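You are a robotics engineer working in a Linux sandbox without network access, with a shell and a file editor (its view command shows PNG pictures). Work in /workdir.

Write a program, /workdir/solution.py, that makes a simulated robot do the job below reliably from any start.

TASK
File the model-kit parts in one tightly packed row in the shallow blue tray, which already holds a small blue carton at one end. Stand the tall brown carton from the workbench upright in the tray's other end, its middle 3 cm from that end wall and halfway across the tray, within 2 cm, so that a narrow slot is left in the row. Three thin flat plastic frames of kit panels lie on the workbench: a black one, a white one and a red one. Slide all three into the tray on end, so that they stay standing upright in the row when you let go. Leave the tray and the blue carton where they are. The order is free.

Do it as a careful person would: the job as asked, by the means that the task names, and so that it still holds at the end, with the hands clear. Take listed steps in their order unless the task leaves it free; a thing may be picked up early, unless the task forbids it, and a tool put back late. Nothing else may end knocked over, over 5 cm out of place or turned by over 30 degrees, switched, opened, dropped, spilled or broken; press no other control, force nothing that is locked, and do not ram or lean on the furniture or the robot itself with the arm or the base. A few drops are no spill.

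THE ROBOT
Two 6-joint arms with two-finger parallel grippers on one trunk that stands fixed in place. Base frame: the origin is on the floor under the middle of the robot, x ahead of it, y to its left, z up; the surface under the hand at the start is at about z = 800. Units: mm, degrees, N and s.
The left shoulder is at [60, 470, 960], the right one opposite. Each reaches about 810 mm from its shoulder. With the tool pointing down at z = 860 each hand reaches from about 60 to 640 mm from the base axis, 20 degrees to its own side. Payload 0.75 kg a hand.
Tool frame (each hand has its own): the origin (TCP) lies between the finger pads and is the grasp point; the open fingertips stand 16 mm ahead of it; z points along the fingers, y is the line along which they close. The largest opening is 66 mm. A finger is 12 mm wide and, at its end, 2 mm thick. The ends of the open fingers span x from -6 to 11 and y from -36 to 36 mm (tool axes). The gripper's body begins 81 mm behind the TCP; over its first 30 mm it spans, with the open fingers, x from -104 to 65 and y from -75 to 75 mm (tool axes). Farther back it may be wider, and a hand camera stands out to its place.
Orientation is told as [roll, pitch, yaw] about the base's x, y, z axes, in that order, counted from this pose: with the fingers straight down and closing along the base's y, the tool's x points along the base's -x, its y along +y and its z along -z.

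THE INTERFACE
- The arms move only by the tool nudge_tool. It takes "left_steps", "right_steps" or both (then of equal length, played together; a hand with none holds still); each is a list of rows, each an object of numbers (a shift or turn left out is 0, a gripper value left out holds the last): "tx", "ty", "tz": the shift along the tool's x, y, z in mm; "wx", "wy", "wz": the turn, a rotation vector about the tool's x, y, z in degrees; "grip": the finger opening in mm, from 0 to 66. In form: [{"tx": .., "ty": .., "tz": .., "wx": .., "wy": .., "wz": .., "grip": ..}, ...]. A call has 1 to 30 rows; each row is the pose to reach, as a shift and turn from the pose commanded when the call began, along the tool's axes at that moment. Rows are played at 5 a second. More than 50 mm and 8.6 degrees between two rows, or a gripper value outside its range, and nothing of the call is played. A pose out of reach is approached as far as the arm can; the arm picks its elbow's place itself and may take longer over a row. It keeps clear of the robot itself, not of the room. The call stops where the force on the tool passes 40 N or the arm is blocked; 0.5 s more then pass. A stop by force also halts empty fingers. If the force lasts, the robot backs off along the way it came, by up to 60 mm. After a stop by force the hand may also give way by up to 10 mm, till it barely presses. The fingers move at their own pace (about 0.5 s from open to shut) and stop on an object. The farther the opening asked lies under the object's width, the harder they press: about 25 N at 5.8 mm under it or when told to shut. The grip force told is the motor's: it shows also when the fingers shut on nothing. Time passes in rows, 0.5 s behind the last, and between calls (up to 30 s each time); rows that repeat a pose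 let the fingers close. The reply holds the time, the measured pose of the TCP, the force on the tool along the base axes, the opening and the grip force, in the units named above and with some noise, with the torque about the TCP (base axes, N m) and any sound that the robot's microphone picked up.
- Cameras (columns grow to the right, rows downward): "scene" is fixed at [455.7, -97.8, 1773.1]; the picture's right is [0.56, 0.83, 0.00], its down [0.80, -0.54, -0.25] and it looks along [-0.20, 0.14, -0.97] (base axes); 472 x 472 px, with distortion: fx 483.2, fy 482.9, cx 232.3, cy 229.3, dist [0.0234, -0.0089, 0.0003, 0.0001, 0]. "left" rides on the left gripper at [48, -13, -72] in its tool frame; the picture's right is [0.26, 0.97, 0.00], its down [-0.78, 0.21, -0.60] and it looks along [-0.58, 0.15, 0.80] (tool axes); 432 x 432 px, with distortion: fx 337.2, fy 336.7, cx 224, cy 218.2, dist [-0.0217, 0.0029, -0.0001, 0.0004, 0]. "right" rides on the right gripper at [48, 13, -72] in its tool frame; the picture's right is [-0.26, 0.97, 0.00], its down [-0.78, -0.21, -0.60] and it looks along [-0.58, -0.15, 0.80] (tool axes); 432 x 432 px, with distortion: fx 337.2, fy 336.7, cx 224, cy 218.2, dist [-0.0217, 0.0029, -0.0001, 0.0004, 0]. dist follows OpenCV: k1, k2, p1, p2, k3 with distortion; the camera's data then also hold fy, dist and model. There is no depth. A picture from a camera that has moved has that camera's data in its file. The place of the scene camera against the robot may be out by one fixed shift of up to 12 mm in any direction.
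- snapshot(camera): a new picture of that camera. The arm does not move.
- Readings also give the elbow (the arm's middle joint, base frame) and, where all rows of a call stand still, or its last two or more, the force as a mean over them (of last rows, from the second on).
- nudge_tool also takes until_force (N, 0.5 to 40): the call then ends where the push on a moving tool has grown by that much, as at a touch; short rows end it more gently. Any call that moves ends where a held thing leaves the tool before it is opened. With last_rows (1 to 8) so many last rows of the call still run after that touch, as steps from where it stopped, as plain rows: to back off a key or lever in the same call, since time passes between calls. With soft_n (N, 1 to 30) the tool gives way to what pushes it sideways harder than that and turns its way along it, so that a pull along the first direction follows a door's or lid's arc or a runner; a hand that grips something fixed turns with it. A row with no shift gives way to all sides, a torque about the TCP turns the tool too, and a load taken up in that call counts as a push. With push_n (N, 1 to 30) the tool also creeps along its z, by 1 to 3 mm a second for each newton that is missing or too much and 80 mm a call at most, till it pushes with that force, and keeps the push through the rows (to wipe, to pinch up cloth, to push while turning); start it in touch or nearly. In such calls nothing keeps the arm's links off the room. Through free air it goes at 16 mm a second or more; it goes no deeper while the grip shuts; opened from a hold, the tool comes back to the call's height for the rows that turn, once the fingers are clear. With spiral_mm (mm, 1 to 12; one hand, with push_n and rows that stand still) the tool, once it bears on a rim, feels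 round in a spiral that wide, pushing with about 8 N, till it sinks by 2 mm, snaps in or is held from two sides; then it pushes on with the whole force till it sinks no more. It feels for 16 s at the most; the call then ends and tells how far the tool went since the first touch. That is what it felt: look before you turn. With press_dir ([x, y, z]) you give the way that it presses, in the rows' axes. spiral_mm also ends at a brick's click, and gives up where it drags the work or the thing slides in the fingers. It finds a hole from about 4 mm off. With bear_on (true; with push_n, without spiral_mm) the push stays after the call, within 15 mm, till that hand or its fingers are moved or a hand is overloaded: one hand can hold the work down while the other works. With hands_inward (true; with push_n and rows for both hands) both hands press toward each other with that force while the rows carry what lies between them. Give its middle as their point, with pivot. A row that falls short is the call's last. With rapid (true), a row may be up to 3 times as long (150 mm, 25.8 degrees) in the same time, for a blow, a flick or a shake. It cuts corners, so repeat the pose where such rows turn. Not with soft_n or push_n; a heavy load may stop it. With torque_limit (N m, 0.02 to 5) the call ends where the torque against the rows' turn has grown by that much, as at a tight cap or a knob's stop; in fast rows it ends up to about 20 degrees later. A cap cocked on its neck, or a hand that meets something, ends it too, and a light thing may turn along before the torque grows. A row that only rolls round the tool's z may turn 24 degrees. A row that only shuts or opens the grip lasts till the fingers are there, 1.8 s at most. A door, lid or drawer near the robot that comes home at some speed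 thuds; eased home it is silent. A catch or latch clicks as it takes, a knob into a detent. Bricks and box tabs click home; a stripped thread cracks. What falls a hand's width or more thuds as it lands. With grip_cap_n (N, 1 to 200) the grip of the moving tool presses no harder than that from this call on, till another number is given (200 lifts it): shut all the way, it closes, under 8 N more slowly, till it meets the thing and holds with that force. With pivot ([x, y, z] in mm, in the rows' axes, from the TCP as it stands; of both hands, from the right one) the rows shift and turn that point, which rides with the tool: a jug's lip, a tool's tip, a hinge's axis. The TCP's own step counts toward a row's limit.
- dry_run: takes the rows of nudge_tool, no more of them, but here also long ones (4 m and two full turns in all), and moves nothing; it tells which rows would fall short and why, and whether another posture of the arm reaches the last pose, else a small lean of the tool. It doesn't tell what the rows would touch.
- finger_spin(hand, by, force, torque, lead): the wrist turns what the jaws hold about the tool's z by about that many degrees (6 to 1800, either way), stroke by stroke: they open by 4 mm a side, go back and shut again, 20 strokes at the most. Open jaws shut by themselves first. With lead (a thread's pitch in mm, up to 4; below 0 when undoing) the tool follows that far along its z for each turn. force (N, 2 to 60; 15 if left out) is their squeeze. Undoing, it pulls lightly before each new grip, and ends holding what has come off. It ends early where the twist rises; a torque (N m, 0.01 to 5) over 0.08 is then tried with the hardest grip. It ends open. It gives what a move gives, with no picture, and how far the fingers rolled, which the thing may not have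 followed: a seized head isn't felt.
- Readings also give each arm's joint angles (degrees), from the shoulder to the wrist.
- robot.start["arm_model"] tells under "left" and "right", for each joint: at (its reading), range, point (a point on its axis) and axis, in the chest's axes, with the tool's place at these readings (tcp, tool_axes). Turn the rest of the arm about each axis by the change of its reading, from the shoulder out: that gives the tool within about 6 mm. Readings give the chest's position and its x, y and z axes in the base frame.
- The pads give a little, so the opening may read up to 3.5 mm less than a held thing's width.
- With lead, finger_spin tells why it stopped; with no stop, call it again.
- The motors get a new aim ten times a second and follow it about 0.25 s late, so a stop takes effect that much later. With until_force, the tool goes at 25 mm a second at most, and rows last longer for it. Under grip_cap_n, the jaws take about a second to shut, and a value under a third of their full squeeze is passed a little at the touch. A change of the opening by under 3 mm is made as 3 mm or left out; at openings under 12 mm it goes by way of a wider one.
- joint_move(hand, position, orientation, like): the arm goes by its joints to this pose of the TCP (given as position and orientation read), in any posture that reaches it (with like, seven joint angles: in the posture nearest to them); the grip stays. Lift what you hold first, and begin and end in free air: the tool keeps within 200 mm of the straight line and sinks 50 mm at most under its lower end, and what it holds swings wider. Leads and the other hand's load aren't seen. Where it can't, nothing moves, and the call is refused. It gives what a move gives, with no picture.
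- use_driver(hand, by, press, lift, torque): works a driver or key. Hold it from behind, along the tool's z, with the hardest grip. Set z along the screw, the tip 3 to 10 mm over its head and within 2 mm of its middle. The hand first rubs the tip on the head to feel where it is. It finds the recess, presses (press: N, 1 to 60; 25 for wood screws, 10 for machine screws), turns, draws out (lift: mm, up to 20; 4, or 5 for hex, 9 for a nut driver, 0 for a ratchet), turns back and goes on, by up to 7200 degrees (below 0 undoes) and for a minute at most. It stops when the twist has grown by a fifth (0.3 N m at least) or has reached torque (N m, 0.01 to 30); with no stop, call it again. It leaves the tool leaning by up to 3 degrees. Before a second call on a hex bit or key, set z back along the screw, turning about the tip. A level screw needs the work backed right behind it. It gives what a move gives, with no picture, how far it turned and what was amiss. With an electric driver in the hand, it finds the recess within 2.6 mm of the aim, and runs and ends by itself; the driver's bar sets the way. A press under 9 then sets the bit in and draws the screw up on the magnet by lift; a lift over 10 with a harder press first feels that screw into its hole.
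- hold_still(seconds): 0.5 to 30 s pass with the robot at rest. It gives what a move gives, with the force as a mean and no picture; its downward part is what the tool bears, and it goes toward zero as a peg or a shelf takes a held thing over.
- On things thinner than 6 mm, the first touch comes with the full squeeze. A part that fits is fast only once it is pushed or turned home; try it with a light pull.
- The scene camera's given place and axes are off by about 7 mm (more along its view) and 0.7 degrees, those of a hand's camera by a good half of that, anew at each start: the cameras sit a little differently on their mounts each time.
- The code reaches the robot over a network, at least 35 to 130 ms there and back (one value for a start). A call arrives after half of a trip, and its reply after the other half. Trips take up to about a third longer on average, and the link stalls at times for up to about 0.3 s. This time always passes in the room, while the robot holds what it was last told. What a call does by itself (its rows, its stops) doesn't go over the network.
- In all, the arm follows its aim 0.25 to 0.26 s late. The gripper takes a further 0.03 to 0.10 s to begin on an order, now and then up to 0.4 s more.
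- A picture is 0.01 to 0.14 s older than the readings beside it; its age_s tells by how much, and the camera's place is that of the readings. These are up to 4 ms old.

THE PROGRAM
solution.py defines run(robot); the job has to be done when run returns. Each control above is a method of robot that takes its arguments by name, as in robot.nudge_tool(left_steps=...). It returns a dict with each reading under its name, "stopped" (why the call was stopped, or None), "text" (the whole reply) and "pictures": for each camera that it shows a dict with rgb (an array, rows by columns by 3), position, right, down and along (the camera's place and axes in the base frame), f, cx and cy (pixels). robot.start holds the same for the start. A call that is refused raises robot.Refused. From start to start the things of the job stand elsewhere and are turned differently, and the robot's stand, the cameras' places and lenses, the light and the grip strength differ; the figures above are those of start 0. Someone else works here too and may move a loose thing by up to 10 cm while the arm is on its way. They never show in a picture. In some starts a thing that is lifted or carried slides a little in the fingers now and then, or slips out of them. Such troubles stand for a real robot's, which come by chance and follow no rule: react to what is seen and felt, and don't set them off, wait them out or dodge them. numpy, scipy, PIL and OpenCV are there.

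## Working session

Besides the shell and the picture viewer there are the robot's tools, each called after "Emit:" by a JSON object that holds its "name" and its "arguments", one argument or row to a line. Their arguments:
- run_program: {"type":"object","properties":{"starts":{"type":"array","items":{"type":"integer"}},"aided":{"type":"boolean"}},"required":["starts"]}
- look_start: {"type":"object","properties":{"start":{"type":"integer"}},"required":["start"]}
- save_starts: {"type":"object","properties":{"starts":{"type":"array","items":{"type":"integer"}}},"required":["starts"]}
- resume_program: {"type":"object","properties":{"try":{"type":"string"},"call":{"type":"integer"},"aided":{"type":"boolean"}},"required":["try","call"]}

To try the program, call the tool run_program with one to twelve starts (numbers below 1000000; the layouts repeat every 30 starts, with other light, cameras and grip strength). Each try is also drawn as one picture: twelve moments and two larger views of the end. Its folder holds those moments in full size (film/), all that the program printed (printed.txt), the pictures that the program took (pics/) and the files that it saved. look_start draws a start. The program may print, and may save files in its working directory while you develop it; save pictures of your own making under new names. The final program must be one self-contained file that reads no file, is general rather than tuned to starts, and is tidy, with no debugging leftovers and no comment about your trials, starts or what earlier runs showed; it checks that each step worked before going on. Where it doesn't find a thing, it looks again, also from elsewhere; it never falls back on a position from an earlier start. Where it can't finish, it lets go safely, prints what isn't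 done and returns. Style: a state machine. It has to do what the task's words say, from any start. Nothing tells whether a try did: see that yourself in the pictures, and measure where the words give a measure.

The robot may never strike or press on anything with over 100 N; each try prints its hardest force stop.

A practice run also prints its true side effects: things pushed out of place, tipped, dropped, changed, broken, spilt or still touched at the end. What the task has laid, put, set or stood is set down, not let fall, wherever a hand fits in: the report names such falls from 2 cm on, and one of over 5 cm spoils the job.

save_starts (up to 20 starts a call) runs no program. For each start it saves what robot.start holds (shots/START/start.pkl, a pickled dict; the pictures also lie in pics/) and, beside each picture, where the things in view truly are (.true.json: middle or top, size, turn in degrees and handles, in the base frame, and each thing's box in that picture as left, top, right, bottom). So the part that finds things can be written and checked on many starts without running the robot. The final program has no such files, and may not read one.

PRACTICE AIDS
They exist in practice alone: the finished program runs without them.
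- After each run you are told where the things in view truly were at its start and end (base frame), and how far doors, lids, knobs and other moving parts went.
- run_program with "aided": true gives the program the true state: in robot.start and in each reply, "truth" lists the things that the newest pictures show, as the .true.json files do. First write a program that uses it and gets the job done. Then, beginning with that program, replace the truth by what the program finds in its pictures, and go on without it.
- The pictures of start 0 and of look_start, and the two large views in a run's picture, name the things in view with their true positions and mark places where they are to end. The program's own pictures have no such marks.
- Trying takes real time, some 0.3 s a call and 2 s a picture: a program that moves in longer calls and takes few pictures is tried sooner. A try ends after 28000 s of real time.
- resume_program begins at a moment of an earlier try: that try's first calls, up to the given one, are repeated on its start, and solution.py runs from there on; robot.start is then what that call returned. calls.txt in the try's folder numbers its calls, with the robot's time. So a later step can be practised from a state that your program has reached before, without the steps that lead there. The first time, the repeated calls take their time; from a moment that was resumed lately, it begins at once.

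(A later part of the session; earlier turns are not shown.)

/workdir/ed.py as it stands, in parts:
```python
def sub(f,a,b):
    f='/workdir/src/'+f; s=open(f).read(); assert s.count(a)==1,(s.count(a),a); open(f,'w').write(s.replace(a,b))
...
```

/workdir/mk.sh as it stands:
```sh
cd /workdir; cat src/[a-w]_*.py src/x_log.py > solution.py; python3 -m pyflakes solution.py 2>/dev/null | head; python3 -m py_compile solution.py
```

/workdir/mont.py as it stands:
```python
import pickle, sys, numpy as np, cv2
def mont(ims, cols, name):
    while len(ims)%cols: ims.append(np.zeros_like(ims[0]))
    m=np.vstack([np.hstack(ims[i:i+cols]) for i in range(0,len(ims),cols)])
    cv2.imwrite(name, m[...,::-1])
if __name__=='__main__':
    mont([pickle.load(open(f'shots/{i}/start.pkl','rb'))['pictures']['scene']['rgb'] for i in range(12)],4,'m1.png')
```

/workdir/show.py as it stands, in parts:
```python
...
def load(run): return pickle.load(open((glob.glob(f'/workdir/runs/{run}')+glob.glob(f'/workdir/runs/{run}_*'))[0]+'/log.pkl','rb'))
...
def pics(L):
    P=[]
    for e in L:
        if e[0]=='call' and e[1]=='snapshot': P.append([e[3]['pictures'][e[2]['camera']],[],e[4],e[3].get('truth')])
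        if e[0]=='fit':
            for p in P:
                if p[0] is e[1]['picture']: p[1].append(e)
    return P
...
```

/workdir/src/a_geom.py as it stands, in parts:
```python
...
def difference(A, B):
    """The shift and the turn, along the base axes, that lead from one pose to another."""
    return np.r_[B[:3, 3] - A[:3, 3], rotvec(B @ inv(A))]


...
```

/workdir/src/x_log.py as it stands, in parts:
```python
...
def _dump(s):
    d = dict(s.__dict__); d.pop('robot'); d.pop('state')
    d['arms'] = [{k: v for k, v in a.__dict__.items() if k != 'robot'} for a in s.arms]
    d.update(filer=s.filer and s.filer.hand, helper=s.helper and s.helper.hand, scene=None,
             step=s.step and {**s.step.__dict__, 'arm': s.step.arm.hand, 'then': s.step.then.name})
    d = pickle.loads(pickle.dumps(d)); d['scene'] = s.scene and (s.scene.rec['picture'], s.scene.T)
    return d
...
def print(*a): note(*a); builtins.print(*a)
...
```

```bash
cd /workdir && cat src/e_job.py
```

```text
# ---------------------------------------------------------------- the job

MOST_TROUBLES = 10
GRIP_WIDTH = {"brown": 50.0, **dict.fromkeys(FRAMES, 55.0)}
GRIP_FORCE = {"brown": 15, **dict.fromkeys(FRAMES, 10)}
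COLOUR = {**{name: name for name in SHAPES}, "tray": "blue"}
BLUE_HEIGHT = 74.0
SIGHTING_SPREAD = (2, 2, 1.5, 0.4, 0.4, 0.7)


def levelled(view, T, height):
    """The pose slid along the line of sight to its known height, and set level."""
    eye = view.T[:3, 3]
    return shift(*eye + (T[:3, 3] - eye) * (height - eye[2]) / (T[2, 3] - eye[2])) @ turn(z=yaw_of(T))


def lean_of(T):
    return np.degrees(np.arccos(np.clip(T[2, 2], -1, 1)))


def blue_end_first(view, tray):
    """The tray's pose, turned so that the blue carton is where the picture shows its lit top."""
    top = [(x, y - 30, BLUE_HEIGHT) for x in (-12, 0, 12) for y in (-15, 0, 15)]
    lit = view.channels[..., 0] * view.colours["blue"]
    return max(both_ways(tray), key=lambda T: view.at(lit, view.project(apply(T, top))).mean())


def blue_edge(view, tray):
    """How far along the row the blue carton's top is seen to reach, and how far that edge is turned."""
    x, y = np.meshgrid(np.arange(-18, 18.1), np.arange(-12, 8, 0.1), indexing="ij")
    pixel = np.float32(view.project(apply(tray, np.dstack([x, y, 0 * x + BLUE_HEIGHT]))))
    blue = cv2.blur(cv2.remap(view.channels[..., 2], pixel, None, cv2.INTER_LINEAR), (1, 5))
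    on_top = np.cumprod(blue > 0.35 * blue[:, :30].mean(1, keepdims=True), 1)
    slope, reach = np.polyfit(x[:, 0], y[0, 0] + 0.1 * on_top.sum(1), 1)
    return reach, np.degrees(slope)


class Job:
    """The state machine: each state is a method that returns the next state, or raises Trouble."""

    def __init__(self, robot):
        self.robot = robot
        self.arms = [Arm(robot, hand) for hand in HANDS]
        self.filer = self.helper = None
        self.where = {}         # poses of the things seen, in the base frame
        self.row = {}           # poses of the things that stand in the tray, in the tray's frame
        self.scene, self.scene_error = None, np.zeros(3)
        self.step, self.hold = None, None
        self.state, self.troubles = State.SURVEY, Counter()

    def run(self):
        while self.state is not State.FINISH:
            try:
                note('STATE', self.state.name)
                self.state = getattr(self, self.state.name.lower())()
            except (Trouble, self.robot.Refused) as trouble:
                print(f"{self.state.name}: {trouble}")
                self.troubles[self.state] += 1
                self.state = State.RECOVER if sum(self.troubles.values()) < MOST_TROUBLES + 3 else State.FINISH
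        self.finish()

    # ---- states

    def survey(self):
        """Park the arms and find the things in the scene camera's picture."""
        self.step = None
        for arm in self.arms:
            self.park(arm)
        view = self.scene = View(self.robot.snapshot(camera="scene")["pictures"]["scene"])
        view.T = shift(*-self.scene_error) @ view.T
        before, self.where = self.where, {}
        if self.filer and "tray" in before:
            fit = view.locate(TRAY, "blue", before["tray"], 2, 0.7, solids(before, "tray"))
            if fit.good:
                seen = levelled(view, fit.T, BENCH)
                self.set_tray(seen if apart(seen, before["tray"])[0] > 4 else before["tray"])
        self.find_missing(view, 0.7)
        return self.after_looking()

    def search(self):
        """Look over the bench with the hand cameras for what the scene camera does not show."""
        for arm in self.arms:
            for x, y in ((300, 300), (300, 120), (330, -20), (200, 120), (200, 300)):
                if len(self.where) < len(SHAPES):
                    self.travel(arm, pose(FINGERS_DOWN, (x, np.sign(arm.shoulder[1]) * y, BENCH + 220)))
                    self.find_missing(arm.look(), 0.7 if self.filer else 2.5)
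            self.park(arm)
        if "tray" not in self.where or self.filer and not self.next_step():
            raise Trouble("found nothing more that can be picked up")
        return self.after_looking()

    def after_looking(self):
        if "tray" not in self.where:
            return State.SEARCH
        return State.PLAN if self.filer else State.INSPECT

    def inspect(self):
        """Look at the tray from close by with each hand. The one on the blue carton's side will file the frames."""
        for arm in self.arms:
            x, y, _ = self.where["tray"][:3, 3] - arm.shoulder
            self.travel(arm, viewpoint(arm, "tray", turn(z=np.degrees(np.arctan2(y, x))) @ tilted(0), self.where))
            view = arm.look()
            fit, self.where["tray"] = max(((view.locate(TRAY, "blue", T, 14, 3, solids(self.where, "tray")), T)
                                           for T in both_ways(self.where["tray"])), key=lambda pair: pair[0])
            if not fit.good:
                raise Trouble(f"the {arm.hand} camera does not show the tray where it seemed to be")
            arm.correct(self.where["tray"] @ inv(fit.T) @ arm.tool)
            note(rotvec(arm.lean), arm.offset)
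            arm.calibrate(SIGHTING_SPREAD)
            self.park(arm)
        self.scene_error = np.mean([arm.errors[9:] for arm in self.arms], 0) * (1.3, 1.3, 0)
        for arm in self.arms:
            arm.shift_sightings(-self.scene_error)
        self.filer, self.helper = sorted(self.arms, key=lambda arm: arm.shoulder @ self.where["tray"][:3, 1])
        self.where = {name: shift(*-self.scene_error) @ T for name, T in self.where.items()}
        note(self.where["tray"][:2, 3])
        return State.SURVEY

    def plan(self):
        """Choose the next pick and place."""
        if len(self.row) > len(FRAMES):
            return State.FINISH
        step = self.step = self.next_step()
        if step: note('step', step.name, step.arm.hand, step.then.name, step.rating, round(np.degrees(np.arcsin(step.grasp[0, 2]))), None if step.target is None else six(step.target)[[0, 1, 5]].astype(int))
        return State.GRASP if step else State.SEARCH

    def grasp(self):
        """Close in on the thing under the hand camera's guidance, grip it and lift it."""
        step, arm, name = self.step, self.step.arm, self.step.name
        if step.then is State.STAND_CARTON:
            self.watch_tray()
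        self.travel(arm, viewpoint(arm, name, step.source @ step.grasp, self.where))
        self.sight(arm, arm.look(), name, 5, 1.5)
        arm.calibrate(SIGHTING_SPREAD)
        self.travel(arm, step.source @ shift(z=45 if name == "brown" else 28) @ step.grasp)
        hover = step.source @ shift(z=26 if name == "brown" else 9)
        for leeway in (1, 1, 1.2, 1.5, 2, 2):
            self.sight(arm, arm.look(), name, 4, 1)
            miss = difference(np.eye(4), inv(hover) @ arm.tool @ inv(step.grasp))
            note('miss', miss)
            if np.all(np.abs(miss) < np.multiply(leeway, (2.5, 1.5, 4, 0.8, 2, 1.5))):
                break
            arm.settle(hover, inv(step.grasp), (1.5, 1.0, 3.0))
        else:
            raise Trouble(f"the {arm.hand} hand does not come to rest over the {name} one")
        if name == "brown":
            arm.line(step.source @ step.grasp)
        else:
            self.touch_bench()
        arm.grip(0, GRIP_FORCE[name])
        self.hold = inv(arm.tool) @ step.source
        if arm.gap > GRIP_WIDTH[name] + 1:      # the fingertips drag on the bench
            arm.relax()
            arm.grip(0, GRIP_FORCE[name])
        self.check_grip()
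        del self.where[name]
        arm.line(shift(z=35 if name == "brown" else 25) @ arm.tool)
        self.check_hold()
        return step.then

    def lay_down(self):
        """Carry the thing to its spot on the bench and set it down."""
        arm, target = self.step.arm, self.step.target
        self.travel(arm, shift(z=28) @ target @ inv(self.hold))
        self.check_grip()
        arm.line(shift(z=8) @ target @ inv(self.hold))
        arm.touch_down(25)
        note('down', six(inv(target) @ arm.tool @ self.hold), arm.force)
        self.let_go(OPEN)
        arm.line(shift(z=40) @ arm.tool)
        return State.SURVEY

    def stand_carton(self):
        """Lower the carton into the tray's free end, against the end wall, while the other hand watches."""
        arm = self.step.arm
        home = inv(self.where["tray"]) @ self.step.target

        def place(y, z):
            return self.where["tray"] @ shift(0, y, z) @ home
        self.travel(arm, place(6, 42) @ inv(self.hold))
        for z in (33, 28):
            self.watch_carton(arm.tool @ self.hold)
            arm.settle(place(-5.5, z), self.hold, (1.2, 1.5, 3))
        self.watch_carton(arm.tool @ self.hold)
        if not arm.lower((arm.tool @ self.hold - place(0, 12))[2, 3]):
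            raise Trouble("the brown carton is held up on the tray's rim")
        self.watch_carton(arm.tool @ self.hold)
        for attempt in range(3):
            if attempt:
                arm.line(place(-3, 11) @ inv(self.hold), mm=3)
            arm.line(place(1.5, 7) @ inv(self.hold), place(3.5, -3) @ inv(self.hold), mm=2)
            if self.watch_carton(arm.tool @ self.hold)[1, 3] > home[1, 3] - 1:
                break
        arm.touch_down(10)
        self.let_go(60)
        arm.line(shift(z=45) @ arm.tool)
        arm.grip(OPEN)
        self.where["brown"] = place(0, 0)
        self.park(arm)
        carton = self.watch_carton(place(0, 0))
        if lean_of(carton) > 3 or carton[1, 3] < home[1, 3] - 2.5:
            raise Trouble("the brown carton does not stand against the tray's end wall")
        self.row["brown"] = carton
        return State.SURVEY

    def file_frame(self):
        """Hang the frame over the blue carton, sweep it over the slot, slide it down and close it up to the row."""
        arm, name, tray = self.step.arm, self.step.name, self.where["tray"]
        back = min(self.row["brown"][1, 3], CARTON_PLACE[1, 3]) - 25 - THICKNESS * (len(self.row) - 0.5)
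        aim = entry = 0.42 * back + 1.1
        yaw = wrap(yaw_of(self.row["brown"]), 180) / 2

        def place(y, z):
            return tray @ shift(0, y, z) @ turn(z=yaw)
        self.travel(arm, place(-16, 118) @ inv(self.hold @ FOOT))
        self.watch_foot(3)
        arm.line(place(-12, 84) @ inv(self.hold @ FOOT))
        self.watch_foot(1.5)
        for _ in range(6):
            arm.settle(place(aim, 83), self.hold @ FOOT, (1.5, 1, 2))
            arm.lower(max(self.foot()[2, 3] - 78.5, 2))
            foot = self.watch_foot(1.5, by_edge=True)
            if foot is None:
                aim += 1.5
            elif abs(foot[1, 3] - entry) < 0.45 * entry - 0.5 and abs(foot[0, 3]) < 2.5:
                break
            else:
                aim += 0.5 * (entry - foot[1, 3])
        else:
            raise Trouble(f"the {name} frame does not come to rest over the slot")
        for z in (68, 42, 10):
            off = (0, entry) - self.foot()[:2, 3]
            free = arm.lower(self.foot()[2, 3] - z, off * (np.abs(off) > (2.5, 1.2)).any() * (z < 60))
            self.watch_foot(1, by_edge=True)
            if not free:
                raise Trouble(f"the {name} frame is held up on its way down")
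        arm.line(place(back - 0.8, 9) @ inv(self.hold @ FOOT), mm=2)
        arm.lower(self.foot()[2, 3] - 4)
        foot = self.watch_foot(1)
        self.let_go(59)
        arm.line(shift(*-8 * tray[:3, 1]) @ shift(z=3) @ arm.tool, mm=4)
        arm.grip(OPEN)
        arm.line(shift(*-22 * tray[:3, 1]) @ shift(z=34) @ arm.tool)
        view = arm.look()
        self.sight(arm, view, "tray", 2, 0.3)
        fit = max(view.locate(FRAME, name, tray @ shift(*foot[:2, 3], 4) @ turn(x=lean) @ inv(FOOT), 1.5, 1,
                              [(TRAY, tray), (BROWN, self.where["brown"])]) for lean in (0, 3, 6))
        note('filed', six(inv(tray) @ fit.T @ FOOT))
        self.row[name] = inv(tray) @ fit.T
        self.set_tray(tray)
        return State.SURVEY

    def recover(self):
        """Take what is still held back to where it came from, or else get the empty hand clear."""
        if self.hold is not None and self.gripping():
            arm = self.step.arm
            held = arm.tool @ self.hold
            lowest = apply(held, SHAPES[self.step.name].edges[:, 0])[:, 2].min()
            arm.line(shift(z=max(BENCH + (110 if lean_of(held) > 45 else 40) - lowest, 5)) @ arm.tool, mm=5)
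            self.step.target = self.step.source
            return State.LAY_DOWN
        if self.step:
            self.step.arm.relax()
            self.let_go(OPEN)
            with suppress(Trouble):
                self.step.arm.line(shift(z=40) @ self.step.arm.tool)
        hopeless = sum(self.troubles.values()) >= MOST_TROUBLES or self.troubles[State.SEARCH] > 1
        return State.FINISH if hopeless else State.SURVEY

    def finish(self):
        """Leave the hands empty and clear, and tell what is left undone."""
        if self.hold is not None:
            with suppress(Trouble, self.robot.Refused):
                self.step.arm.touch_down(self.step.arm.tool[2, 3] - BENCH)
            self.let_go(OPEN)
        for arm in self.arms:
            with suppress(Trouble, self.robot.Refused):
                self.park(arm)
        undone = [name for name in ("brown", *FRAMES) if name not in self.row]
        print("Not done. Missing from the row: " + ", ".join(undone) if undone else "The row is complete.")

    # ---- looking

    def set_tray(self, tray):
        self.where.update(tray=tray, **{name: tray @ T for name, T in self.row.items()})

    def find_missing(self, view, degrees):
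        for name, height, rim in [*((name, BENCH + THICKNESS / 2, 1) for name in FRAMES),
                                  ("tray", BENCH, 25), ("brown", BENCH, 90)]:
            if name in self.where or name in self.row:
                continue
            fit = view.find(SHAPES[name], COLOUR[name], height, rim, degrees, solids(self.where))
            if fit and name == "tray":
                fit = view.locate(TRAY, "blue", blue_end_first(view, fit.T), 2, degrees)
                self.set_tray(levelled(view, fit.T, height))
            if fit:
                view.ignore(apply(fit.T, SHAPES[name].edges[:, 0]))
                self.where[name] = levelled(view, fit.T, height)
                note(name, six(self.where[name])[[0, 1, 5]].astype(int), fit.edges, float(fit.colour))

    def sight(self, arm, view, name, mm, degrees):
        """Find a resting thing in the hand camera's view, and correct the arm's pose by it."""
        others = solids(self.where, name)
        if self.hold is not None:
            others.append((SOLIDS[self.step.name], self.step.arm.tool @ self.hold))
        fit = view.locate(SHAPES[name], COLOUR[name], self.where[name], mm, degrees, others)
        distance, angle = apart(fit.T, self.where[name])
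        if not fit.good or distance > 12 + 2 * self.troubles[State.GRASP] or angle > 6:
            raise Trouble(f"the {arm.hand} camera does not show the {name} one where it was")
        arm.correct(self.where[name] @ inv(fit.T) @ arm.tool)
        view.T = arm.tool @ arm.mount
        note(*((rotvec(arm.lean),) if np.max(mm) in (3, 5) else ()), arm.offset)

    def watch_tray(self):
        arm, tray = self.filer, self.where["tray"]
        self.travel(arm, tray @ shift(0, -120, 255) @ turn(z=-90) @ tilted(-62) @ shift(*-arm.mount[:3, 3]))
        self.sight(arm, arm.look(), "tray", 5, 2)
        arm.calibrate(SIGHTING_SPREAD)

    def watch_carton(self, guess):
        """The carton's pose in the tray's frame, as the watching hand's camera shows it."""
        view = self.filer.look()
        tray = view.locate(TRAY, "blue", self.where["tray"], (1.5, 1.5, 0.02), (0.02, 0.02, 1), [(BROWN, guess)])
        fit = view.locate(BROWN, "brown", guess, (4, 4, 0.2 if self.hold is None else 1.5), 2, [(TRAY, tray.T)])
        if not (tray.good and fit.good):
            raise Trouble("the brown carton is not to be seen over the tray")
        self.set_tray(levelled(view, tray.T, BENCH))
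        note('carton', six(inv(tray.T) @ fit.T), tray.T[:2, 3])
        if self.hold is not None:
            self.step.arm.correct(fit.T @ inv(self.hold))
        return inv(tray.T) @ fit.T

    def foot(self):
        """The pose of the held frame's foot in the tray's frame."""
        return inv(self.where["tray"]) @ self.step.arm.tool @ self.hold @ FOOT

    def watch_foot(self, mm, by_edge=False):
        """Measure the foot against the tray, or finely against the blue carton's edge (None if it hides that)."""
        arm, tray = self.step.arm, self.where["tray"]
        view = self.check_hold()
        self.sight(arm, view, "tray", mm, (0.03, 0.1, 0.5))
        if by_edge:
            edge, turned = blue_edge(view, tray)
            eye, sole = apply(inv(tray), view.T[:3, 3]), apply(self.foot(), (0, -THICKNESS / 2, 0))
            covered = sole[1] + max(sole[2] - BLUE_HEIGHT, 0) * (sole[1] - eye[1]) / (eye[2] - sole[2])
            note('edge', edge, turned, covered)
            if edge > covered - 0.8 or abs(edge) > 5:
                return None
            arm.correct(shift(*-edge * tray[:3, 1]) @ arm.tool)
        note('foot', six(self.foot()))
        return self.foot()

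    def gripping(self):
        return abs(self.step.arm.gap + 1 - GRIP_WIDTH[self.step.name]) < 3

    def check_grip(self):
        if not self.gripping():
            raise Trouble(f"the {self.step.name} one is not between the fingers")

    def check_hold(self):
        """Make sure the thing is still held, and see how a frame now sits in the fingers."""
        arm, name = self.step.arm, self.step.name
        self.check_grip()
        if name == "brown":
            return None
        view = arm.look()
        fit = view.locate(FRAME, name, arm.tool @ self.hold, 2, 2, [(TRAY, self.where["tray"])])
        note('hold', six(self.step.grasp @ inv(arm.tool) @ fit.T))
        if fit.edges < 0.55 or apart(arm.tool, fit.T @ self.step.grasp)[1] > 12:
            raise Trouble(f"the {name} frame sits badly in the fingers")
        self.hold = inv(arm.tool) @ fit.T
        return view

    # ---- planning

    def next_step(self):
        loose = [name for name in FRAMES if name in self.where and name not in self.row]
        if "brown" not in self.where:
            return None
        if "brown" not in self.row:
            return best(self.clearing_step(name) for name in loose) or best(carton_steps(self.helper, self.where))
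        step = best(step for name in loose for step in filing_steps(self.filer, self.where, name))
        return step if step and step.rating > 0.45 else best([step, *(self.relay(name) for name in loose)])

    def relay(self, name):
        def is_bare(points):
            wood = self.scene.at(self.scene.colours["wood"], self.scene.project(points)) > 0.3
            return np.mean(wood | (FRAME_SLAB.distance(apply(inv(self.where[name]), points)) < 8)) > 0.93
        return relay_step(self.arms, self.filer, self.where, name, is_bare)

    def clearing_step(self, name):
        """Moving a frame away first, if the brown carton in the tray would hem it in."""
        later = {**self.where, "brown": self.where["tray"] @ CARTON_PLACE}
        then = best([*lifting_steps(self.arms, later, name), *filing_steps(self.filer, later, name)])
        if then and then.rating > 0.5:
            return None
        now = self.relay(name)
        return now if best([then, now]) is now else None

    # ---- moving

    def go(self, arm, joints):
        if np.abs(joints - arm.joints).max() < 1:
            return
        points = GRIPPER
        if self.hold is not None and arm is self.step.arm:
            points = np.vstack([points, apply(self.hold, SOLIDS[self.step.name].edges[:, 0])])
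        arm.follow(route(arm, joints, [*obstacles(self.where), (BENCH_TOP, np.eye(4))], points))

    def travel(self, arm, T):
        arm.correct()
        self.go(arm, arm.solve(T))

    def park(self, arm):
        arm.correct()
        self.go(arm, arm.rest)

    def touch_bench(self):
        """Lower the open fingertips onto the bench beside the frame."""
        step, arm = self.step, self.step.arm
        for allowed in (1.0, 1.5, 2.0):
            arm.line(step.source @ shift(z=-1.5) @ step.grasp, mm=5)
            self.sight(arm, arm.look(), step.name, 2, 1)
            height = (inv(step.source) @ arm.tool - step.grasp)[2, 3]
            note('touch', six(inv(step.source) @ arm.tool @ inv(step.grasp)), height)
            if height < allowed:
                return
        raise Trouble(f"the fingers do not get down beside the {step.name} frame")

    def let_go(self, opening):
        self.step.arm.grip(opening)
        self.hold = None


def run(robot):
    Job(robot).run()
```

```bash
cd /workdir && cat ed.py res.py show.py mk.sh && python - <<'E'
from ed import *
sub('x_log.py', "d = dict(s.__dict__); d.pop('robot'); d.pop('state')", "d = dict(s.__dict__); d.pop('robot'); d.pop('state'); d['troubles'] = Counter()")
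E
for s in 7 8 9; do echo == $s; python show.py 014_start$s | cut -c1-200; done
```

```text
def sub(f,a,b):
    f='/workdir/src/'+f; s=open(f).read(); assert s.count(a)==1,(s.count(a),a); open(f,'w').write(s.replace(a,b))
def between(f,a,b,new):
    f='/workdir/src/'+f; s=open(f).read(); i=s.index(a); j=s.index(b,i+1); open(f,'w').write(s[:i]+new+s[j:])
# res.py RUN            list state entries;  res.py RUN CALL STATE  -> solution.py that resumes there
from show import *
import zlib,base64,os
L=load(sys.argv[1]); S=[e for e in L if e[0]=='state']
if len(sys.argv)==2: print([(e[2],e[1]) for e in S if e[1]!='PLAN'])
else:
    e=[e for e in S if e[2]==int(sys.argv[2]) and e[1]==sys.argv[3]][0]; os.system('sh /workdir/mk.sh'); e[3]['troubles']=0
    open('/workdir/solution.py','a').write('\nRESUME=%r\n'%((e[1],base64.b85encode(zlib.compress(pickle.dumps(e[3])))),))
from dev import *
def shp(n): return globals()[n] if isinstance(n,str) else Shape(n,4,clear_of_round_corners)
def load(run): return pickle.load(open((glob.glob(f'/workdir/runs/{run}')+glob.glob(f'/workdir/runs/{run}_*'))[0]+'/log.pkl','rb'))
def mkview(e):
    v=View(e[1]['picture'],e[2])
    if e[1]['mask']: v.mask_fingers(e[2]@e[1]['mask'][0],e[1]['mask'][1])
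    return v
def pics(L):
    P=[]
    for e in L:
        if e[0]=='call' and e[1]=='snapshot': P.append([e[3]['pictures'][e[2]['camera']],[],e[4],e[3].get('truth')])
        if e[0]=='fit':
            for p in P:
                if p[0] is e[1]['picture']: p[1].append(e)
    return P
def text(L,fits=True):
    k=-1; out=[]; cur=''; n=0; scene=False
    for e in L:
        if e[0]=='call' and e[1]=='snapshot':
            out.append(cur); k+=1; n=e[4]; cur=f'#{k} c{n}'; scene=e[2]['camera']=='scene'
        if e[0]=='call' and e[3].get('stopped'): cur+=f' STOP {e[4]} {e[3]["stopped"]}'
        if e[0]=='note': cur+=' | '+e[1]
        if e[0]=='fit' and fits and not scene: cur+=f' <{e[4]} {e[10]:.2f} {e[11]:.2f}>'
    import re
    return [re.sub(r'\s+',' ',o).replace('[ ','[').replace('STATE ','') for o in out+[cur]]
if __name__=='__main__':
    L=load(sys.argv[1])
    if len(sys.argv)==2: print('\n'.join(text(L)))
    elif sys.argv[2][0]=='t': print('\n'.join(eval('text(L)[1:]['+sys.argv[2][1:]+']')))
    else:
        P=pics(L); ims=[]; ids=eval('np.r_['+sys.argv[2]+']'); sc=float(sys.argv[3]) if len(sys.argv)>3 else 1
        for i in ids[ids<len(P)]:
            p,fs,n,_=P[i]
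            if fs:
                v=mkview(fs[-1]); last={(str(e[3]),e[4]):e for e in fs}; fs=list(last.values())
                im=draw(v,[(shp(e[3]),v.T@inv(e[2])@e[9]) for e in fs],sc,f'#{i} '+' '.join('%.2f'%e[10] for e in fs))
            else: im=draw(View(p),[],sc,f'#{i}')
            ims.append(cv2.resize(im,(int(432*sc),)*2))
        mont(ims,min(len(ims),int(4.4/sc)),'/workdir/m1.png')
cd /workdir; cat src/[a-w]_*.py src/x_log.py > solution.py; python3 -m pyflakes solution.py 2>/dev/null | head; python3 -m py_compile solution.py
== 7
 | SURVEY
#0 c4 | white [383 -2 95] 1.00 0.99 | red [322 134 84] 0.96 0.62 | black [431 -197 148] 1.00 0.95 | tray [488 -59 -1] 0.79 0.85 | brown [404 198 0] 0.64 1.00 | INSPECT
#1 c8 <blue 0.91 0.87> <blue 0.61 0.71> | [0.5 -1.8 0.7] [-12.9 -8.4 -3.4]
#2 c14 <blue 0.87 0.85> <blue 0.42 0.71> | [-1.7 -4.9 1.5] [-16.7 -3.7 -0.9] | [504. -57.5] | SURVEY
#3 c17 | white [398 0 95] 1.00 0.99 | red [337 136 84] 0.95 0.61 | black [446 -195 148] 1.00 0.94 | brown [419 200 -1] 0.65 1.00 | PLAN | step brown left STAND_CARTON 0.85 55 [504 -20 -1] | GRASP
#4 c21 <blue 0.95 0.83> | GRASP: the right camera does not show the tray one where it was | 282, in run Job(robot).run() ~~~~~~~~~~~~~~^^ File "solution.py", line 900, in run note('STATE', self.state.
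== 8
 | SURVEY
#0 c5 | white [255 153 132] 0.98 0.98 | red [356 242 68] 0.87 0.81 | black [411 -261 54] 0.99 0.98 | tray [401 -47 0] 0.71 0.85 | brown [421 164 0] 0.63 0.89 | INSPECT
#1 c9 <blue 0.94 0.84> <blue 0.47 0.87> | [-2.7 1. 1.8] [-1.4 1.8 2.9]
#2 c15 <blue 0.87 0.89> <blue 0.46 0.95> | [1.4 -3.4 0.4] [-5.9 7.1 -1.4] | [406.6 -48.5] | SURVEY
#3 c18 | white [260 153 132] 0.98 0.98 | red [360 241 68] 0.85 0.81 | black [415 -261 54] 0.99 0.99 | brown [426 163 0] 0.63 0.89 | PLAN | step brown left STAND_CARTON 1.00 25 [406 -11 0] | GRASP
#4 c22 <blue 0.94 0.85> | GRASP: the right camera does not show the tray one where it was | 282, in run Job(robot).run() ~~~~~~~~~~~~~~^^ File "solution.py", line 900, in run note('STATE', self.state.
== 9
 | SURVEY
#0 c4 | white [362 44 106] 1.00 0.94 | red [403 192 53] 0.98 0.96 | black [453 -303 138] 1.00 0.59 | tray [457 -101 1] 0.87 0.78 | brown [465 49 0] 0.86 0.52 | INSPECT
#1 c8 <blue 0.85 0.79> <blue 0.51 0.78> | [1.4 -4. -0.6] [3.5 -9.8 0.2]
#2 c14 <blue 0.85 0.84> <blue 0.51 0.94> | [5. -0.1 -1.7] [-0.9 -0.5 2.9] | [460.4 -92.3] | SURVEY
#3 c17 | white [365 53 105] 1.00 0.95 | red [406 201 53] 0.98 0.96 | black [455 -293 139] 1.00 0.59 | brown [467 58 0] 0.88 0.52 | PLAN | step brown left STAND_CARTON 0.59 65 [459 -55 1] | GRASP
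#4 c21 <blue 0.93 0.87> | GRASP: the right camera does not show the tray one where it was | 282, in run Job(robot).run() ~~~~~~~~~~~~~~^^ File "solution.py", line 900, in run note('STATE', self.state.
```

```bash
cd /workdir && sed -i "s/e\[3\]\['troubles'\]=0/e[3]['troubles']=Counter()/" res.py && cat dev.py && cat > t_a.py <<'E'
from show import *
np.set_printoptions(precision=1,suppress=True,linewidth=200)
for s in sys.argv[1:]:
    L=load(s); P=pics(L)
    print(s, [ (t['name'],np.round(t.get('middle',t.get('top')),1)) for t in P[0][3] if 'tray' in t['name']])
    e=P[4][1][0]
    print(' first watch', difference(e[5],e[9]))
    S=[e for e in L if e[0]=='state' and e[1]=='GRASP'][0][3]
    for a in S['arms']: print('  ',a['hand'],a['errors'])
E
python t_a.py 014_start{2,5,6,7,8,9}
```

```text
import pickle, json, glob, time, sys
for f in sorted(glob.glob('/workdir/src/[a-z]_*.py')):
    if not f.split('/')[-1].startswith(('x_','z_')): exec(compile(open(f).read(),f,'exec'))
from mont import mont
np.set_printoptions(precision=1,suppress=True,linewidth=200)
def rpose(r,h): return pose(Rotation.from_euler('xyz', r[h+'_orientation'], degrees=True).as_matrix() @ FINGERS_DOWN, r[h+'_position'])
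def draw(v,bodies,sc=1.5,label=''):
    im=cv2.resize(np.uint8(np.clip(v.rgb,0,255)),None,fx=sc,fy=sc,interpolation=cv2.INTER_CUBIC)
    for i,(sh,T) in enumerate(bodies):
        p,n,s,o=v.visible_edges(sh,T,[b for j,b in enumerate(bodies) if j!=i])
        for q,w in zip(v.project(apply(T,p)),o):
            cv2.circle(im,tuple(np.int32(((q+.5)*sc-.5)*16)),12,(0,255,0) if w>.5 else (255,0,255),-1,cv2.LINE_AA,4)
    cv2.putText(im,label,(4,16),0,.5,(0,0,0),3); cv2.putText(im,label,(4,16),0,.5,(255,255,255),1)
    return im
def true_poses(things):
    out={}
    things=[t for t in things if 'centre' in t]
    for t in things:
        c=t['centre']
        if 'ballast' in t['name']: out['brown']=shift(c[0],c[1],c[2]-45)@turn(z=t['yaw'])
        if 'diodes' in t['name']: out['blue']=shift(c[0],c[1],804)@turn(z=t['yaw']+90)
        if 'parts tray' in t['name']: out['tray']=shift(c[0],c[1],800)@turn(z=t['yaw']+90)
    fr=sorted([t for t in things if 'sprue' in t['name']],key=lambda t:t['centre'][1])
    for n,t in zip(('black','white','red'),fr): out[n]=shift(*t['centre'][:2],801.5)@turn(z=t['yaw']+90)
    return out
def truth(i): return true_poses(json.load(open(f'/workdir/shots/{i%30}/pics/000_scene.true.json'))['things'])
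def shot(i): return pickle.load(open(f'/workdir/shots/{i}/start.pkl','rb'))
def six(T): return np.r_[T[:3,3],rotvec(T)]
014_start2 []
 first watch [-4.3 -1.8 -3.4 -0.5  1.1  0.6]
   left [ 0.6 -0.1  0.2 -0.7 -0.4 -0.3 -0.  -0.   0.   2.1  4.  -0. ]
   right [ 0.5 -0.4  0.6  1.1 -1.5  0.9  0.  -0.1  0.  -0.4 -3.7 -0. ]
014_start5 [('parts tray', array([400., -50., 804.]))]
 first watch [-1.3 -2.2 -2.4  0.1 -0.1 -0.6]
   left [ 1.6  0.7 -0.2 -4.1 -0.8  3.5 -0.1  0.  -0.   1.  -0.3 -0. ]
   right [ 1.3 -0.1  0.7 -6.1 -0.3 -2.3  0.1  0.  -0.   0.6  2.6 -0. ]
014_start6 [('parts tray', array([400., -50., 804.]))]
 first watch [ 0.1 -2.3 -2.5 -0.2  0.1 -0.9]
   left [ 0.2  0.4 -0.4 -1.7  1.4  0.9 -0.   0.1 -0.   5.1 -0.   0. ]
   right [ 0.9 -0.7  1.1 -4.3 -1.4 -1.5  0.1 -0.1 -0.  -3.5  4.9 -0. ]
014_start7 [('parts tray', array([500., -50., 804.]))]
 first watch [-9.6 -5.2 -8.5 -1.5  1.5  0.3]
   left [ 2.   0.4 -0.  -2.7 -0.8  2.9 -0.1 -0.  -0.  11.   3.4 -0. ]
   right [ 1.4 -0.5  1.2 -4.7 -2.6  0.7  0.1 -0.1  0.  -4.  -2.5 -0. ]
014_start8 []
 first watch [-11.1  -7.4  -8.7  -1.6   0.6   0.7]
   left [-0.5 -0.4  0.4  2.  -1.5  1.   0.  -0.1 -0.   3.   4.5 -0. ]
   right [ 1.4 -0.2  0.5 -1.8 -3.2  1.2  0.1 -0.1  0.  -0.9 -4.9 -0.1]
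014_start9 [('parts tray', array([ 450., -100.,  804.]))]
 first watch [-3.2 -9.7 -8.  -1.9 -1.6 -0.7]
   left [ 1.1  0.4 -0.4 -4.2 -0.9  0.9 -0.1 -0.  -0.   2.4  2.7 -0. ]
   right [-1.  -0.8  0.8  3.4 -3.2  0.1 -0.  -0.2  0.  -1.2  1.6 -0.1]
```

```bash
cd /workdir && for s in 2 5; do echo == $s; python show.py 014_start$s | grep -n -E 'edge|filed|carton|FILE_FRAME|foot' | cut -c1-260; done
```

```text
== 2
11:#9 c46 <blue 0.92 0.82> <brown 0.83 0.60> | carton [-3.9 42.7 44. 0.3 0. -1.1] [398.5 -49.1]
12:#10 c50 <blue 0.92 0.81> <brown 0.74 0.55> | carton [-0.4 32.2 38.9 0.1 -0. 0.2] [398.5 -49.1]
13:#11 c53 <blue 0.91 0.82> <brown 0.68 0.57> | carton [-0.3 29.2 31.4 -1.4 0.1 -0.2] [398.6 -49.1]
14:#12 c60 <blue 0.89 0.81> <brown 0.66 0.63> | carton [-1.2 29. 16.5 -1.5 0.3 -0.4] [398.6 -49. ]
15:#13 c63 <blue 0.91 0.82> <brown 0.64 0.58> | carton [0.9 37.5 4.4 -0.8 0.2 -0.2] [398.5 -46.8]
16:#14 c74 <blue 0.88 0.81> <brown 0.98 0.83> | carton [1.2 36.9 4. -0.6 0.2 0.2] [399.4 -47.9] | SURVEY
17:#15 c77 | white [264 31 50] 0.99 0.99 | red [320 343 51] 0.98 0.92 | black [261 -338 93] 0.99 0.71 | PLAN | step black right FILE_FRAME 0.58 20 None | GRASP
22:#20 c95 <black 0.95 0.88> | hold [1.3 0.1 0.2 -0.7 -0.4 0.1] | FILE_FRAME
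23:#21 c99 <black 0.93 0.96> | hold [1.5 0.1 0.1 -0.6 -0.4 0.1] <blue 0.92 0.96> | [0. -0. -0.2] [0.2 0.4 0.3] | foot [0.6 -16.1 115.8 -0.6 -0.2 -0.2]
24:#22 c102 <black 0.92 0.96> | hold [1.5 0.1 0.1 -0.6 -0.5 0.1] <blue 0.86 0.97> | [0.3 0.4 0.4] | foot [-0.6 -11.9 84.8 -0.1 0.1 0.1]
25:#23 c107 <black 0.92 0.98> | hold [1.5 0.1 0.1 -0.6 -0.5 0.1] <blue 0.94 0.98> | [0.2 0.8 0.6] | edge 0.45 -0.63 7.23 | foot [1.3 5.6 79.6 -0. -0. -0.1]
26:#24 c113 <black 0.91 0.98> | hold [1.5 0.1 0.1 -0.6 -0.5 0.1] <blue 0.92 0.98> | [0.3 0.7 0.6] | edge 0.19 -0.40 3.98 | foot [0.7 5.1 68.3 -0.2 -0. 0. ]
27:#25 c124 <black 0.87 0.96> | hold [1.4 0. 0.1 -0.6 -0.4 0.1] <blue 0.89 0.98> | [0.1 0.4 0.4] | edge 0.12 0.05 3.34 | foot [1.3 4.5 39.6 -0.4 -0.1 -0.1]
28:#26 c136 <black 0.90 0.88> | hold [1.5 0.1 -0.1 -0.5 0.2 0.2] <blue 0.82 0.98> | [-0. 0.5 0.6] | edge 0.18 0.14 3.31 | foot [0.9 4.4 10.2 0.3 0. -0.1]
29:#27 c141 <black 0.90 0.93> | hold [1.5 0.1 0. -0.6 -0.4 0.1] <blue 0.94 1.00> | [0.1 0.2 0.8] | foot [1.4 9.9 6.1 -0.4 -0. 0. ]
30:#28 c147 <blue 0.83 0.97> | [0.2 -0.5 0.7] <black 0.75 0.73> <black 0.83 0.77> <black 0.88 0.77> | filed [1.5 9.6 4.1 6.5 0.2 -0.2] | SURVEY
37:#35 c180 | white [317 131 60] 0.99 0.91 | red [320 344 51] 0.98 0.93 | PLAN | step white right FILE_FRAME 0.97 30 None | GRASP
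42:#40 c197 <white 0.89 0.74> | hold [-1.7 0.1 -0.5 0.1 0.3 0.2] | FILE_FRAME
43:#41 c201 <white 0.87 0.83> | hold [-1.5 0.1 -0.5 -0. 0.1 0.1] <blue 0.88 0.97> | [0. -0. -0.1] [1.4 -0.6 0.5] | foot [1.7 -17.1 116.6 -0.1 -0.2 0.4]
44:#42 c204 <white 0.91 0.78> | hold [-1.5 0.1 -0.5 0. 0.1 0.1] <blue 0.95 0.96> | [1.2 -0.4 0.5] | foot [-0.7 -11.2 85.2 -0. -0.1 0. ]
45:#43 c209 <white 0.92 0.72> | hold [-1.8 0.1 -0.6 0. 0.4 0.1] <blue 0.97 0.98> | [1.2 -0.5 0.5] | edge -0.11 0.35 3.07 | foot [0.5 3. 78.7 -0.3 0.1 0.2]
46:#44 c215 <white 0.90 0.61> | hold [-1.8 0.1 -0.6 0. 0.5 0.1] <blue 0.97 0.97> | [1.2 -0.5 0.6] | edge -0.03 -0.18 2.37 | foot [0.9 3.7 67.3 -0.3 -0.1 0.2]
47:#45 c226 <white 0.90 0.41> | hold [-1.9 0.1 -0.5 0. 0.4 0.2] <blue 0.93 0.98> | [1.1 -0.4 0.7] | edge 0.03 -0.21 1.89 | foot [0.8 3.2 42.1 -0.4 -0.1 0.1]
48:#46 c239 <white 0.93 0.19> | hold [-1.8 0.1 -0.5 0.1 0.4 0.3] <blue 0.91 0.97> | [1. -0.3 1.2] | edge 0.11 -0.03 2.93 | foot [-1.6 4.1 9.7 -0.6 -0.2 -0. ]
49:#47 c244 <white 0.91 0.16> | hold [-1.9 0. -0.4 0. 0.2 0.1] <blue 0.99 0.97> | [0.7 -0.7 1. ] | foot [-1.6 7.7 5.1 0.2 -0. 0.4]
50:#48 c250 <blue 0.87 0.98> | [0.4 -1.1 1. ] <white 0.95 0.36> <white 0.93 0.35> <white 0.78 0.34> | filed [-1.8 7.7 5. 0.4 0.1 0.5] | SURVEY
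57:#55 c283 | red [318 171 61] 0.98 0.85 | PLAN | step red right FILE_FRAME 0.97 30 None | GRASP
62:#60 c302 <red 0.79 1.00> | hold [2.1 -1.1 -0.4 -0. -0.2 -1.5] | FILE_FRAME
63:#61 c306 <red 0.90 1.00> | hold [2. -1.1 -0.5 0.1 0. -1.4] <blue 0.94 0.97> | [0. -0. -0.4] [0.9 -1.3 0.5] | foot [-2.8 -12.3 119.2 0.5 0.2 0.2]
64:#62 c309 <red 0.86 0.99> | hold [2.2 -1.1 -0.5 0. -0.2 -1.5] <blue 0.92 0.97> | [0.9 -1. 0.6] | foot [0.2 -13.2 83.3 -0.3 -0.1 -0. ]
65:#63 c313 <red 0.84 0.98> | hold [2.4 -1.1 -0.5 0. -0.3 -1.6] <blue 0.97 0.98> | [1. -1.2 0.7] | edge -0.05 -0.03 3.15 | foot [-0.8 3.1 78.3 -0.2 0.6 -0.2]
66:#64 c319 <red 0.88 0.99> | hold [2. -1.1 -0.5 -0.1 0.1 -1.6] <blue 0.97 0.98> | [1. -1.2 0.8] | edge -0.15 -0.25 3.70 | foot [-0.2 5.1 69.6 0.4 0.4 0.2]
67:#65 c325 <red 0.90 0.98> | hold [1.9 -1.1 0.3 0.1 -1. -1.5] <blue 0.97 0.98> | [0.9 -1.3 1.1] | edge -0.15 -0.24 4.17 | foot [1. 5.6 66.1 0. 0.1 -0.2] | FILE_FRAME: the red frame is held up on its way down | 282, in run Job(robot).run() ~~~~~~~~~~~~~~^^ Fil
== 5
10:#8 c37 <blue 0.92 0.80> <brown 0.74 0.62> | carton [-1.5 41.1 45.5 -0.3 -0.6 -0.6] [402.9 -55. ]
11:#9 c40 <blue 0.91 0.81> <brown 0.70 0.64> | carton [0.2 30.7 36.5 -0.3 0.5 -0.1] [402.9 -55. ]
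12:#10 c44 <blue 0.90 0.81> <brown 0.69 0.63> | carton [-1.3 31.7 31.8 -0.1 0.4 -0.1] [402.9 -55. ]
13:#11 c52 <blue 0.90 0.80> <brown 0.66 0.62> | carton [-1.5 31.4 16.1 -0.1 0.3 -0.1] [403. -55.]
14:#12 c55 <blue 0.89 0.81> <brown 0.71 0.58> | carton [0.8 38.2 3. -0.2 -0.1 -0. ] [402.9 -53.4]
15:#13 c65 <blue 0.89 0.81> <brown 0.81 0.79> | carton [1.2 36.9 4. -0.6 0.1 0. ] [402.8 -53.4] | SURVEY
16:#14 c68 | white [374 107 125] 1.00 0.99 | red [270 188 23] 0.99 0.87 | black [318 -318 156] 1.00 0.51 | PLAN | step black right FILE_FRAME 0.69 25 None | GRASP
21:#19 c84 <black 0.94 0.94> | hold [-0.2 -0.3 -0.7 -0.1 0.3 -0.4] | FILE_FRAME
22:#20 c88 <black 0.89 0.97> | hold [-0.2 -0.3 -0.7 0. 0.2 -0.4] <blue 0.93 0.97> | [0. 0. -0.] [0.5 1.1 -0.3] | foot [0.9 -17.4 119.3 -0.4 -0.6 0.1]
23:#21 c91 <black 0.89 0.97> | hold [-0.3 -0.3 -0.7 -0. 0.4 -0.4] <blue 0.86 0.97> | [0.7 0.7 0. ] | foot [0.4 -10.9 84.5 0.3 0.2 -0. ]
24:#22 c96 <black 0.87 0.99> | hold [-0.2 -0.3 -0.7 0. 0.3 -0.4] <blue 0.94 0.97> | [0.8 0.4 -0.1] | edge -0.27 -0.66 7.92 | foot [0. 7. 80.4 0.2 -0.4 -0.3]
25:#23 c103 <black 0.87 0.98> | hold [-0.1 -0.3 -0.6 -0. 0.2 -0.4] <blue 0.94 0.96> | [0.6 0.3 0.2] | edge -0.32 -0.45 5.20 | foot [1. 6.8 67.5 -0.2 -0.2 -0.4]
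26:#24 c114 <black 0.85 0.95> | hold [-0.3 -0.3 -0.6 0. 0.3 -0.4] <blue 0.93 0.98> | [0.9 -0.1 0.1] | edge -0.23 -0.24 5.15 | foot [0.9 6.7 43.1 0.1 -0.5 -0.5]
27:#25 c128 <black 0.89 0.95> | hold [-0.2 -0.3 -0.8 -0.1 0.5 -0.5] <blue 0.97 0.98> | [0.9 -0.1 0.5] | edge -0.12 -0.14 4.70 | foot [1.6 6.1 10.1 0.3 -0.5 -0.6]
28:#26 c133 <black 0.72 0.94> | hold [-0.5 -0.3 -0.3 0. -0.6 -0.4] <blue 0.97 0.97> | [1.1 -0.1 0.5] | foot [-1.6 9.2 5.1 -1. 0.2 0.1]
29:#27 c139 <blue 0.90 0.96> | [0.8 0.3 0.2] <black 0.86 0.96> <black 0.86 0.99> <black 0.75 0.91> | filed [-1.7 11.7 4.7 1.5 0.1 0. ] | SURVEY
36:#34 c173 | white [364 125 29] 1.00 0.99 | red [270 188 23] 0.99 0.86 | PLAN | step white right FILE_FRAME 0.97 30 None | GRASP
41:#39 c191 <white 0.91 0.80> | hold [-1.4 0. -0.6 0. 0.4 0.1] | FILE_FRAME
42:#40 c195 <white 0.88 0.92> | hold [-1.6 0. -0.5 -0.1 0.4 0. ] <blue 0.96 0.96> | [0. -0. -0.1] [0. 1.4 0.1] | foot [2.5 -15.3 118.2 0.1 -0.2 -0.1]
43:#41 c198 <white 0.90 0.91> | hold [-1.6 0.1 -0.6 -0. 0.5 0. ] <blue 0.97 0.97> | [0.6 0.8 0.7] | foot [0.7 -12.7 85.2 0.1 -0.2 0. ]
44:#42 c203 <white 0.88 0.84> | hold [-1.7 0. -0.6 -0. 0.6 0.1] <blue 0.94 0.96> | [0.5 0.5 0.9] | edge -0.46 -0.24 4.57 | foot [-0.7 4.4 79.7 -0. 0.2 0.2]
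45:#43 c209 <white 0.88 0.76> | hold [-1.7 0. -0.6 -0. 0.7 0. ] <blue 0.96 0.98> | [0.4 0.2 0.7] | edge -0.63 -0.20 2.66 | foot [-0.3 4.6 66.1 0.1 0.3 -0. ]
46:#44 c220 <white 0.86 0.57> | hold [-1.6 0. -0.6 -0.1 0.6 0. ] <blue 0.70 0.95> | [0.8 0.7 1.3] | edge 0.16 -0.26 4.66 | foot [-1.2 5.8 44.8 0.2 0.4 0.5]
47:#45 c234 <white 0.90 0.29> | hold [-1.7 0.1 -0.7 0. 0.8 0.1] <blue 0.96 0.97> | [1.2 0.6 1.7] | edge 0.16 0.10 3.44 | foot [0.7 4.6 11.5 0.6 0.2 0.3]
48:#46 c239 <white 0.92 0.20> | hold [-1.9 -0.1 -0.7 -0.1 1. -0.1] <blue 0.96 0.94> | [0.9 0.1 1.7] | foot [-1.3 7.4 5.4 -0.1 0.4 0.1]
49:#47 c245 <blue 0.88 0.97> | [0.7 0.1 0.9] <white 0.88 0.75> <white 0.91 0.75> <white 0.91 0.77> | filed [-1.3 7.8 5.5 5.6 -0. 0.6] | SURVEY
56:#54 c278 | red [275 185 89] 0.99 0.86 | PLAN | step red right FILE_FRAME 0.97 30 None | GRASP
61:#59 c295 <red 0.88 1.00> | hold [1.7 -0.2 -0.5 -0. -0.1 -0.3] | FILE_FRAME
62:#60 c300 <red 0.92 1.00> | hold [1.5 -0.2 -0.5 0. 0.2 -0.2] <blue 0.95 0.94> | [0. 0. -0.2] [-0.2 1.5 0.5] | foot [-4. -12.5 118.3 0.8 0.3 0.2]
63:#61 c303 <red 0.88 0.99> | hold [1.8 -0.2 -0.5 -0. -0.1 -0.3] <blue 0.97 0.97> | [0.2 0.9 1.4] | foot [2.6 -12.6 86.3 -0. -0.3 -0.1]
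64:#62 c308 <red 0.91 0.99> | hold [1.3 -0.2 -0.6 -0. 0.4 -0.3] <blue 0.97 0.97> | [0.2 0.1 1.6] | edge -0.55 -0.35 4.02 | foot [0.5 3.8 80.1 0.5 -0.1 -0.1]
65:#63 c315 <red 0.91 0.95> | hold [1.7 -0.2 -0.5 -0. -0. -0.3] <blue 0.98 0.97> | [0.4 0. 1.7] | edge -0.74 -0.19 1.79 | foot [1.6 3.8 67.4 0. -0.1 -0.3]
66:#64 c320 <red 0.90 0.96> | hold [1.5 -0.3 0.3 0. -1.1 -0.4] <blue 0.97 0.98> | [0.5 -0.1 1.8] | edge -0.70 -0.34 2.72 | foot [2.2 4.7 65.8 -0.4 -0. -0.5] | FILE_FRAME: the red frame is held up on its way down | 282, in run Job(robot).run() ~~~~~~~~~~~~~~^^ 
```

```bash
cd /workdir && cat tr.py; python show.py 014_start6 | tail -22 | cut -c1-260
```

```text
from show import *
L=load(sys.argv[1]); a,b=int(sys.argv[2]),int(sys.argv[3]); last={}; k=-1
for e in L:
    if e[0]=='call':
        if e[1]=='snapshot': k+=1
        if not a<=k<=b: continue
        r=e[3]; o=''
        if e[1]=='nudge_tool':
            key=[x for x in e[2] if 'steps' in x][0]; h=key[:-6]
            if 'grip' in e[2][key][0]: o+=f" grip {e[2][key][0]['grip']} -> {r[h+'_finger_gap']} {r[h+'_finger_force']}N"
            extra=[l for l in r['text'].split('\n') if not l.startswith(('time','left_','right_','chest','left joints','right joints','truth'))]
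            if extra: o+=' '+str(extra)[:200]
        if e[1]=='snapshot':
          for t in r.get('truth',[]):
            if 'centre' not in t: continue
            n={'box of model ballast':'B','box of model diodes':'D','parts tray':'T'}.get(t['name'],'f'); v=(n,*[int(x) for x in t['centre']],int(t['yaw']),t['tilt'])
            if v not in last: last[v]=1; o+=' '+' '.join(map(str,v))+';'
        if o: print(f'#{k} c{e[4]}',o)
#41 c204 <white 0.87 0.88> | hold [-0.7 -0.1 -3.5 -0. 4.4 -0.1] <blue 0.98 0.97> | [-0. 2.1 0.3] | foot [1.2 -14. 83.6 -0.2 -0.1 0. ]
#42 c210 <white 0.84 0.82> | hold [-0.7 -0.1 -3.5 -0.1 4.5 -0.2] <blue 0.91 0.98> | [0. 1.7 0.4] | edge 0.06 -0.32 5.90 | foot [-0.6 5.7 79. 0.5 -0. -0.2]
#43 c216 <white 0.81 0.77> | hold [-0.8 -0.1 -3.5 -0.1 4.5 -0.1] <blue 0.97 0.98> | [0.1 1.9 0.6] | edge 0.04 -0.33 5.41 | foot [-0.4 6.7 68.7 0.6 -0. -0. ]
#44 c227 <white 0.80 0.60> | hold [-0.9 -0.1 -3.5 -0.1 4.5 -0.2] <blue 0.96 0.97> | [-0.1 1.8 0.7] | edge -0.08 0.04 3.99 | foot [-0.6 5.4 41.7 0.9 -0.1 -0.2]
#45 c240 <white 0.89 0.32> | hold [-0.7 -0.2 -3.5 -0.2 4.2 -0.3] <blue 0.93 0.96> | [-0.3 1.8 0.7] | edge -0.02 -0.12 3.20 | foot [-0.4 4.5 10.1 0.4 -0.1 0.2]
#46 c245 <white 0.87 0.19> | hold [-1.1 -0.2 -3.2 -0.1 4.3 -0.1] <blue 0.98 0.97> | [-0.1 1.6 0.9] | foot [0.4 6.7 5.4 0.1 -0.2 -0.4]
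#47 c251 <blue 0.90 0.95> | [-0.1 0.9 0.6] <white 0.92 0.48> <white 0.90 0.48> <white 0.83 0.47> | filed [0.1 7.3 5.2 0.7 0.3 -0.1] | SURVEY
#48 c254 | red [279 264 171] 0.99 0.87 | PLAN | step red left LAY_DOWN 0.93 0 [274 185 89] | GRASP
#49 c258 <red 0.94 1.00> | [0.2 -0.1 -0.1] [1. -0.6 -1.3]
#50 c261 <red 0.88 1.00> | [0.2 -1.2 0.1] | miss [1.2 0.3 19.1 0.3 0.1 -0.6]
#51 c264 <red 0.90 1.00> | [0.4 -1.1 -0. ] | miss [0.7 1. 0.1 0.4 0.2 0.6]
#52 c267 <red 0.91 1.00> | [0.3 -1.2 0.3] | touch [1. -0.1 0. 0.1 -0.1 0.3] -0.01
#53 c273 <red 0.90 1.00> | hold [-0.9 0. 0. -0.1 0.1 -0.3] | LAY_DOWN | down [1. -0.1 -0.1 0. 0.1 -0.6] [-1.9 3.8 5.2] | SURVEY
#54 c287 | red [275 185 89] 0.99 0.90 | tray [574 -406 -1] 0.67 0.39 | PLAN | step red right FILE_FRAME 0.97 30 None | GRASP
#55 c292 <red 0.90 0.99> | [0.1 0. 0. ] [0.8 -3. -1.4]
#56 c295 <red 0.93 1.00> | [0.4 -2. -1.1] | miss [-3.7 0.1 13.9 0.1 0.7 0.1]
#57 c300 <red 0.89 1.00> | [0.5 -2. -1.1] | miss [0.2 0.7 -0.4 -0.1 0. 0.3]
#58 c303 <red 0.87 1.00> | [0.4 -2. -1.2] | touch [2.3 1. 2.3 -0.1 -0.6 0.4] 1.88
#59 c306 <red 0.87 1.00> | [0.5 -2. -1.2] | touch [1.5 -1.7 1.7 -0.5 -0.3 -0.1] 1.51
#60 c309 <red 0.86 1.00> | [0.5 -2.3 -1. ] | touch [1.5 0.9 1.3 -0. -0.3 0.3] 1.09
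#61 c313 <red 0.86 1.00> | hold [-0.6 -0.8 -1. -0.1 0. -1.1] | FILE_FRAME
#62 c318 <red 0.89 0.99> | hold [-0.9 -0.6 -2.9 -0.1 3.2 -0.7] <blue 0.48 0.37> | FILE_FRAME: the right camera does not show the tray one where it was | 282, in run Job(robot).run() ~~~~~~~~~~~~~~^^ File "solution.py", line 900, in run note('STATE', self.state
```

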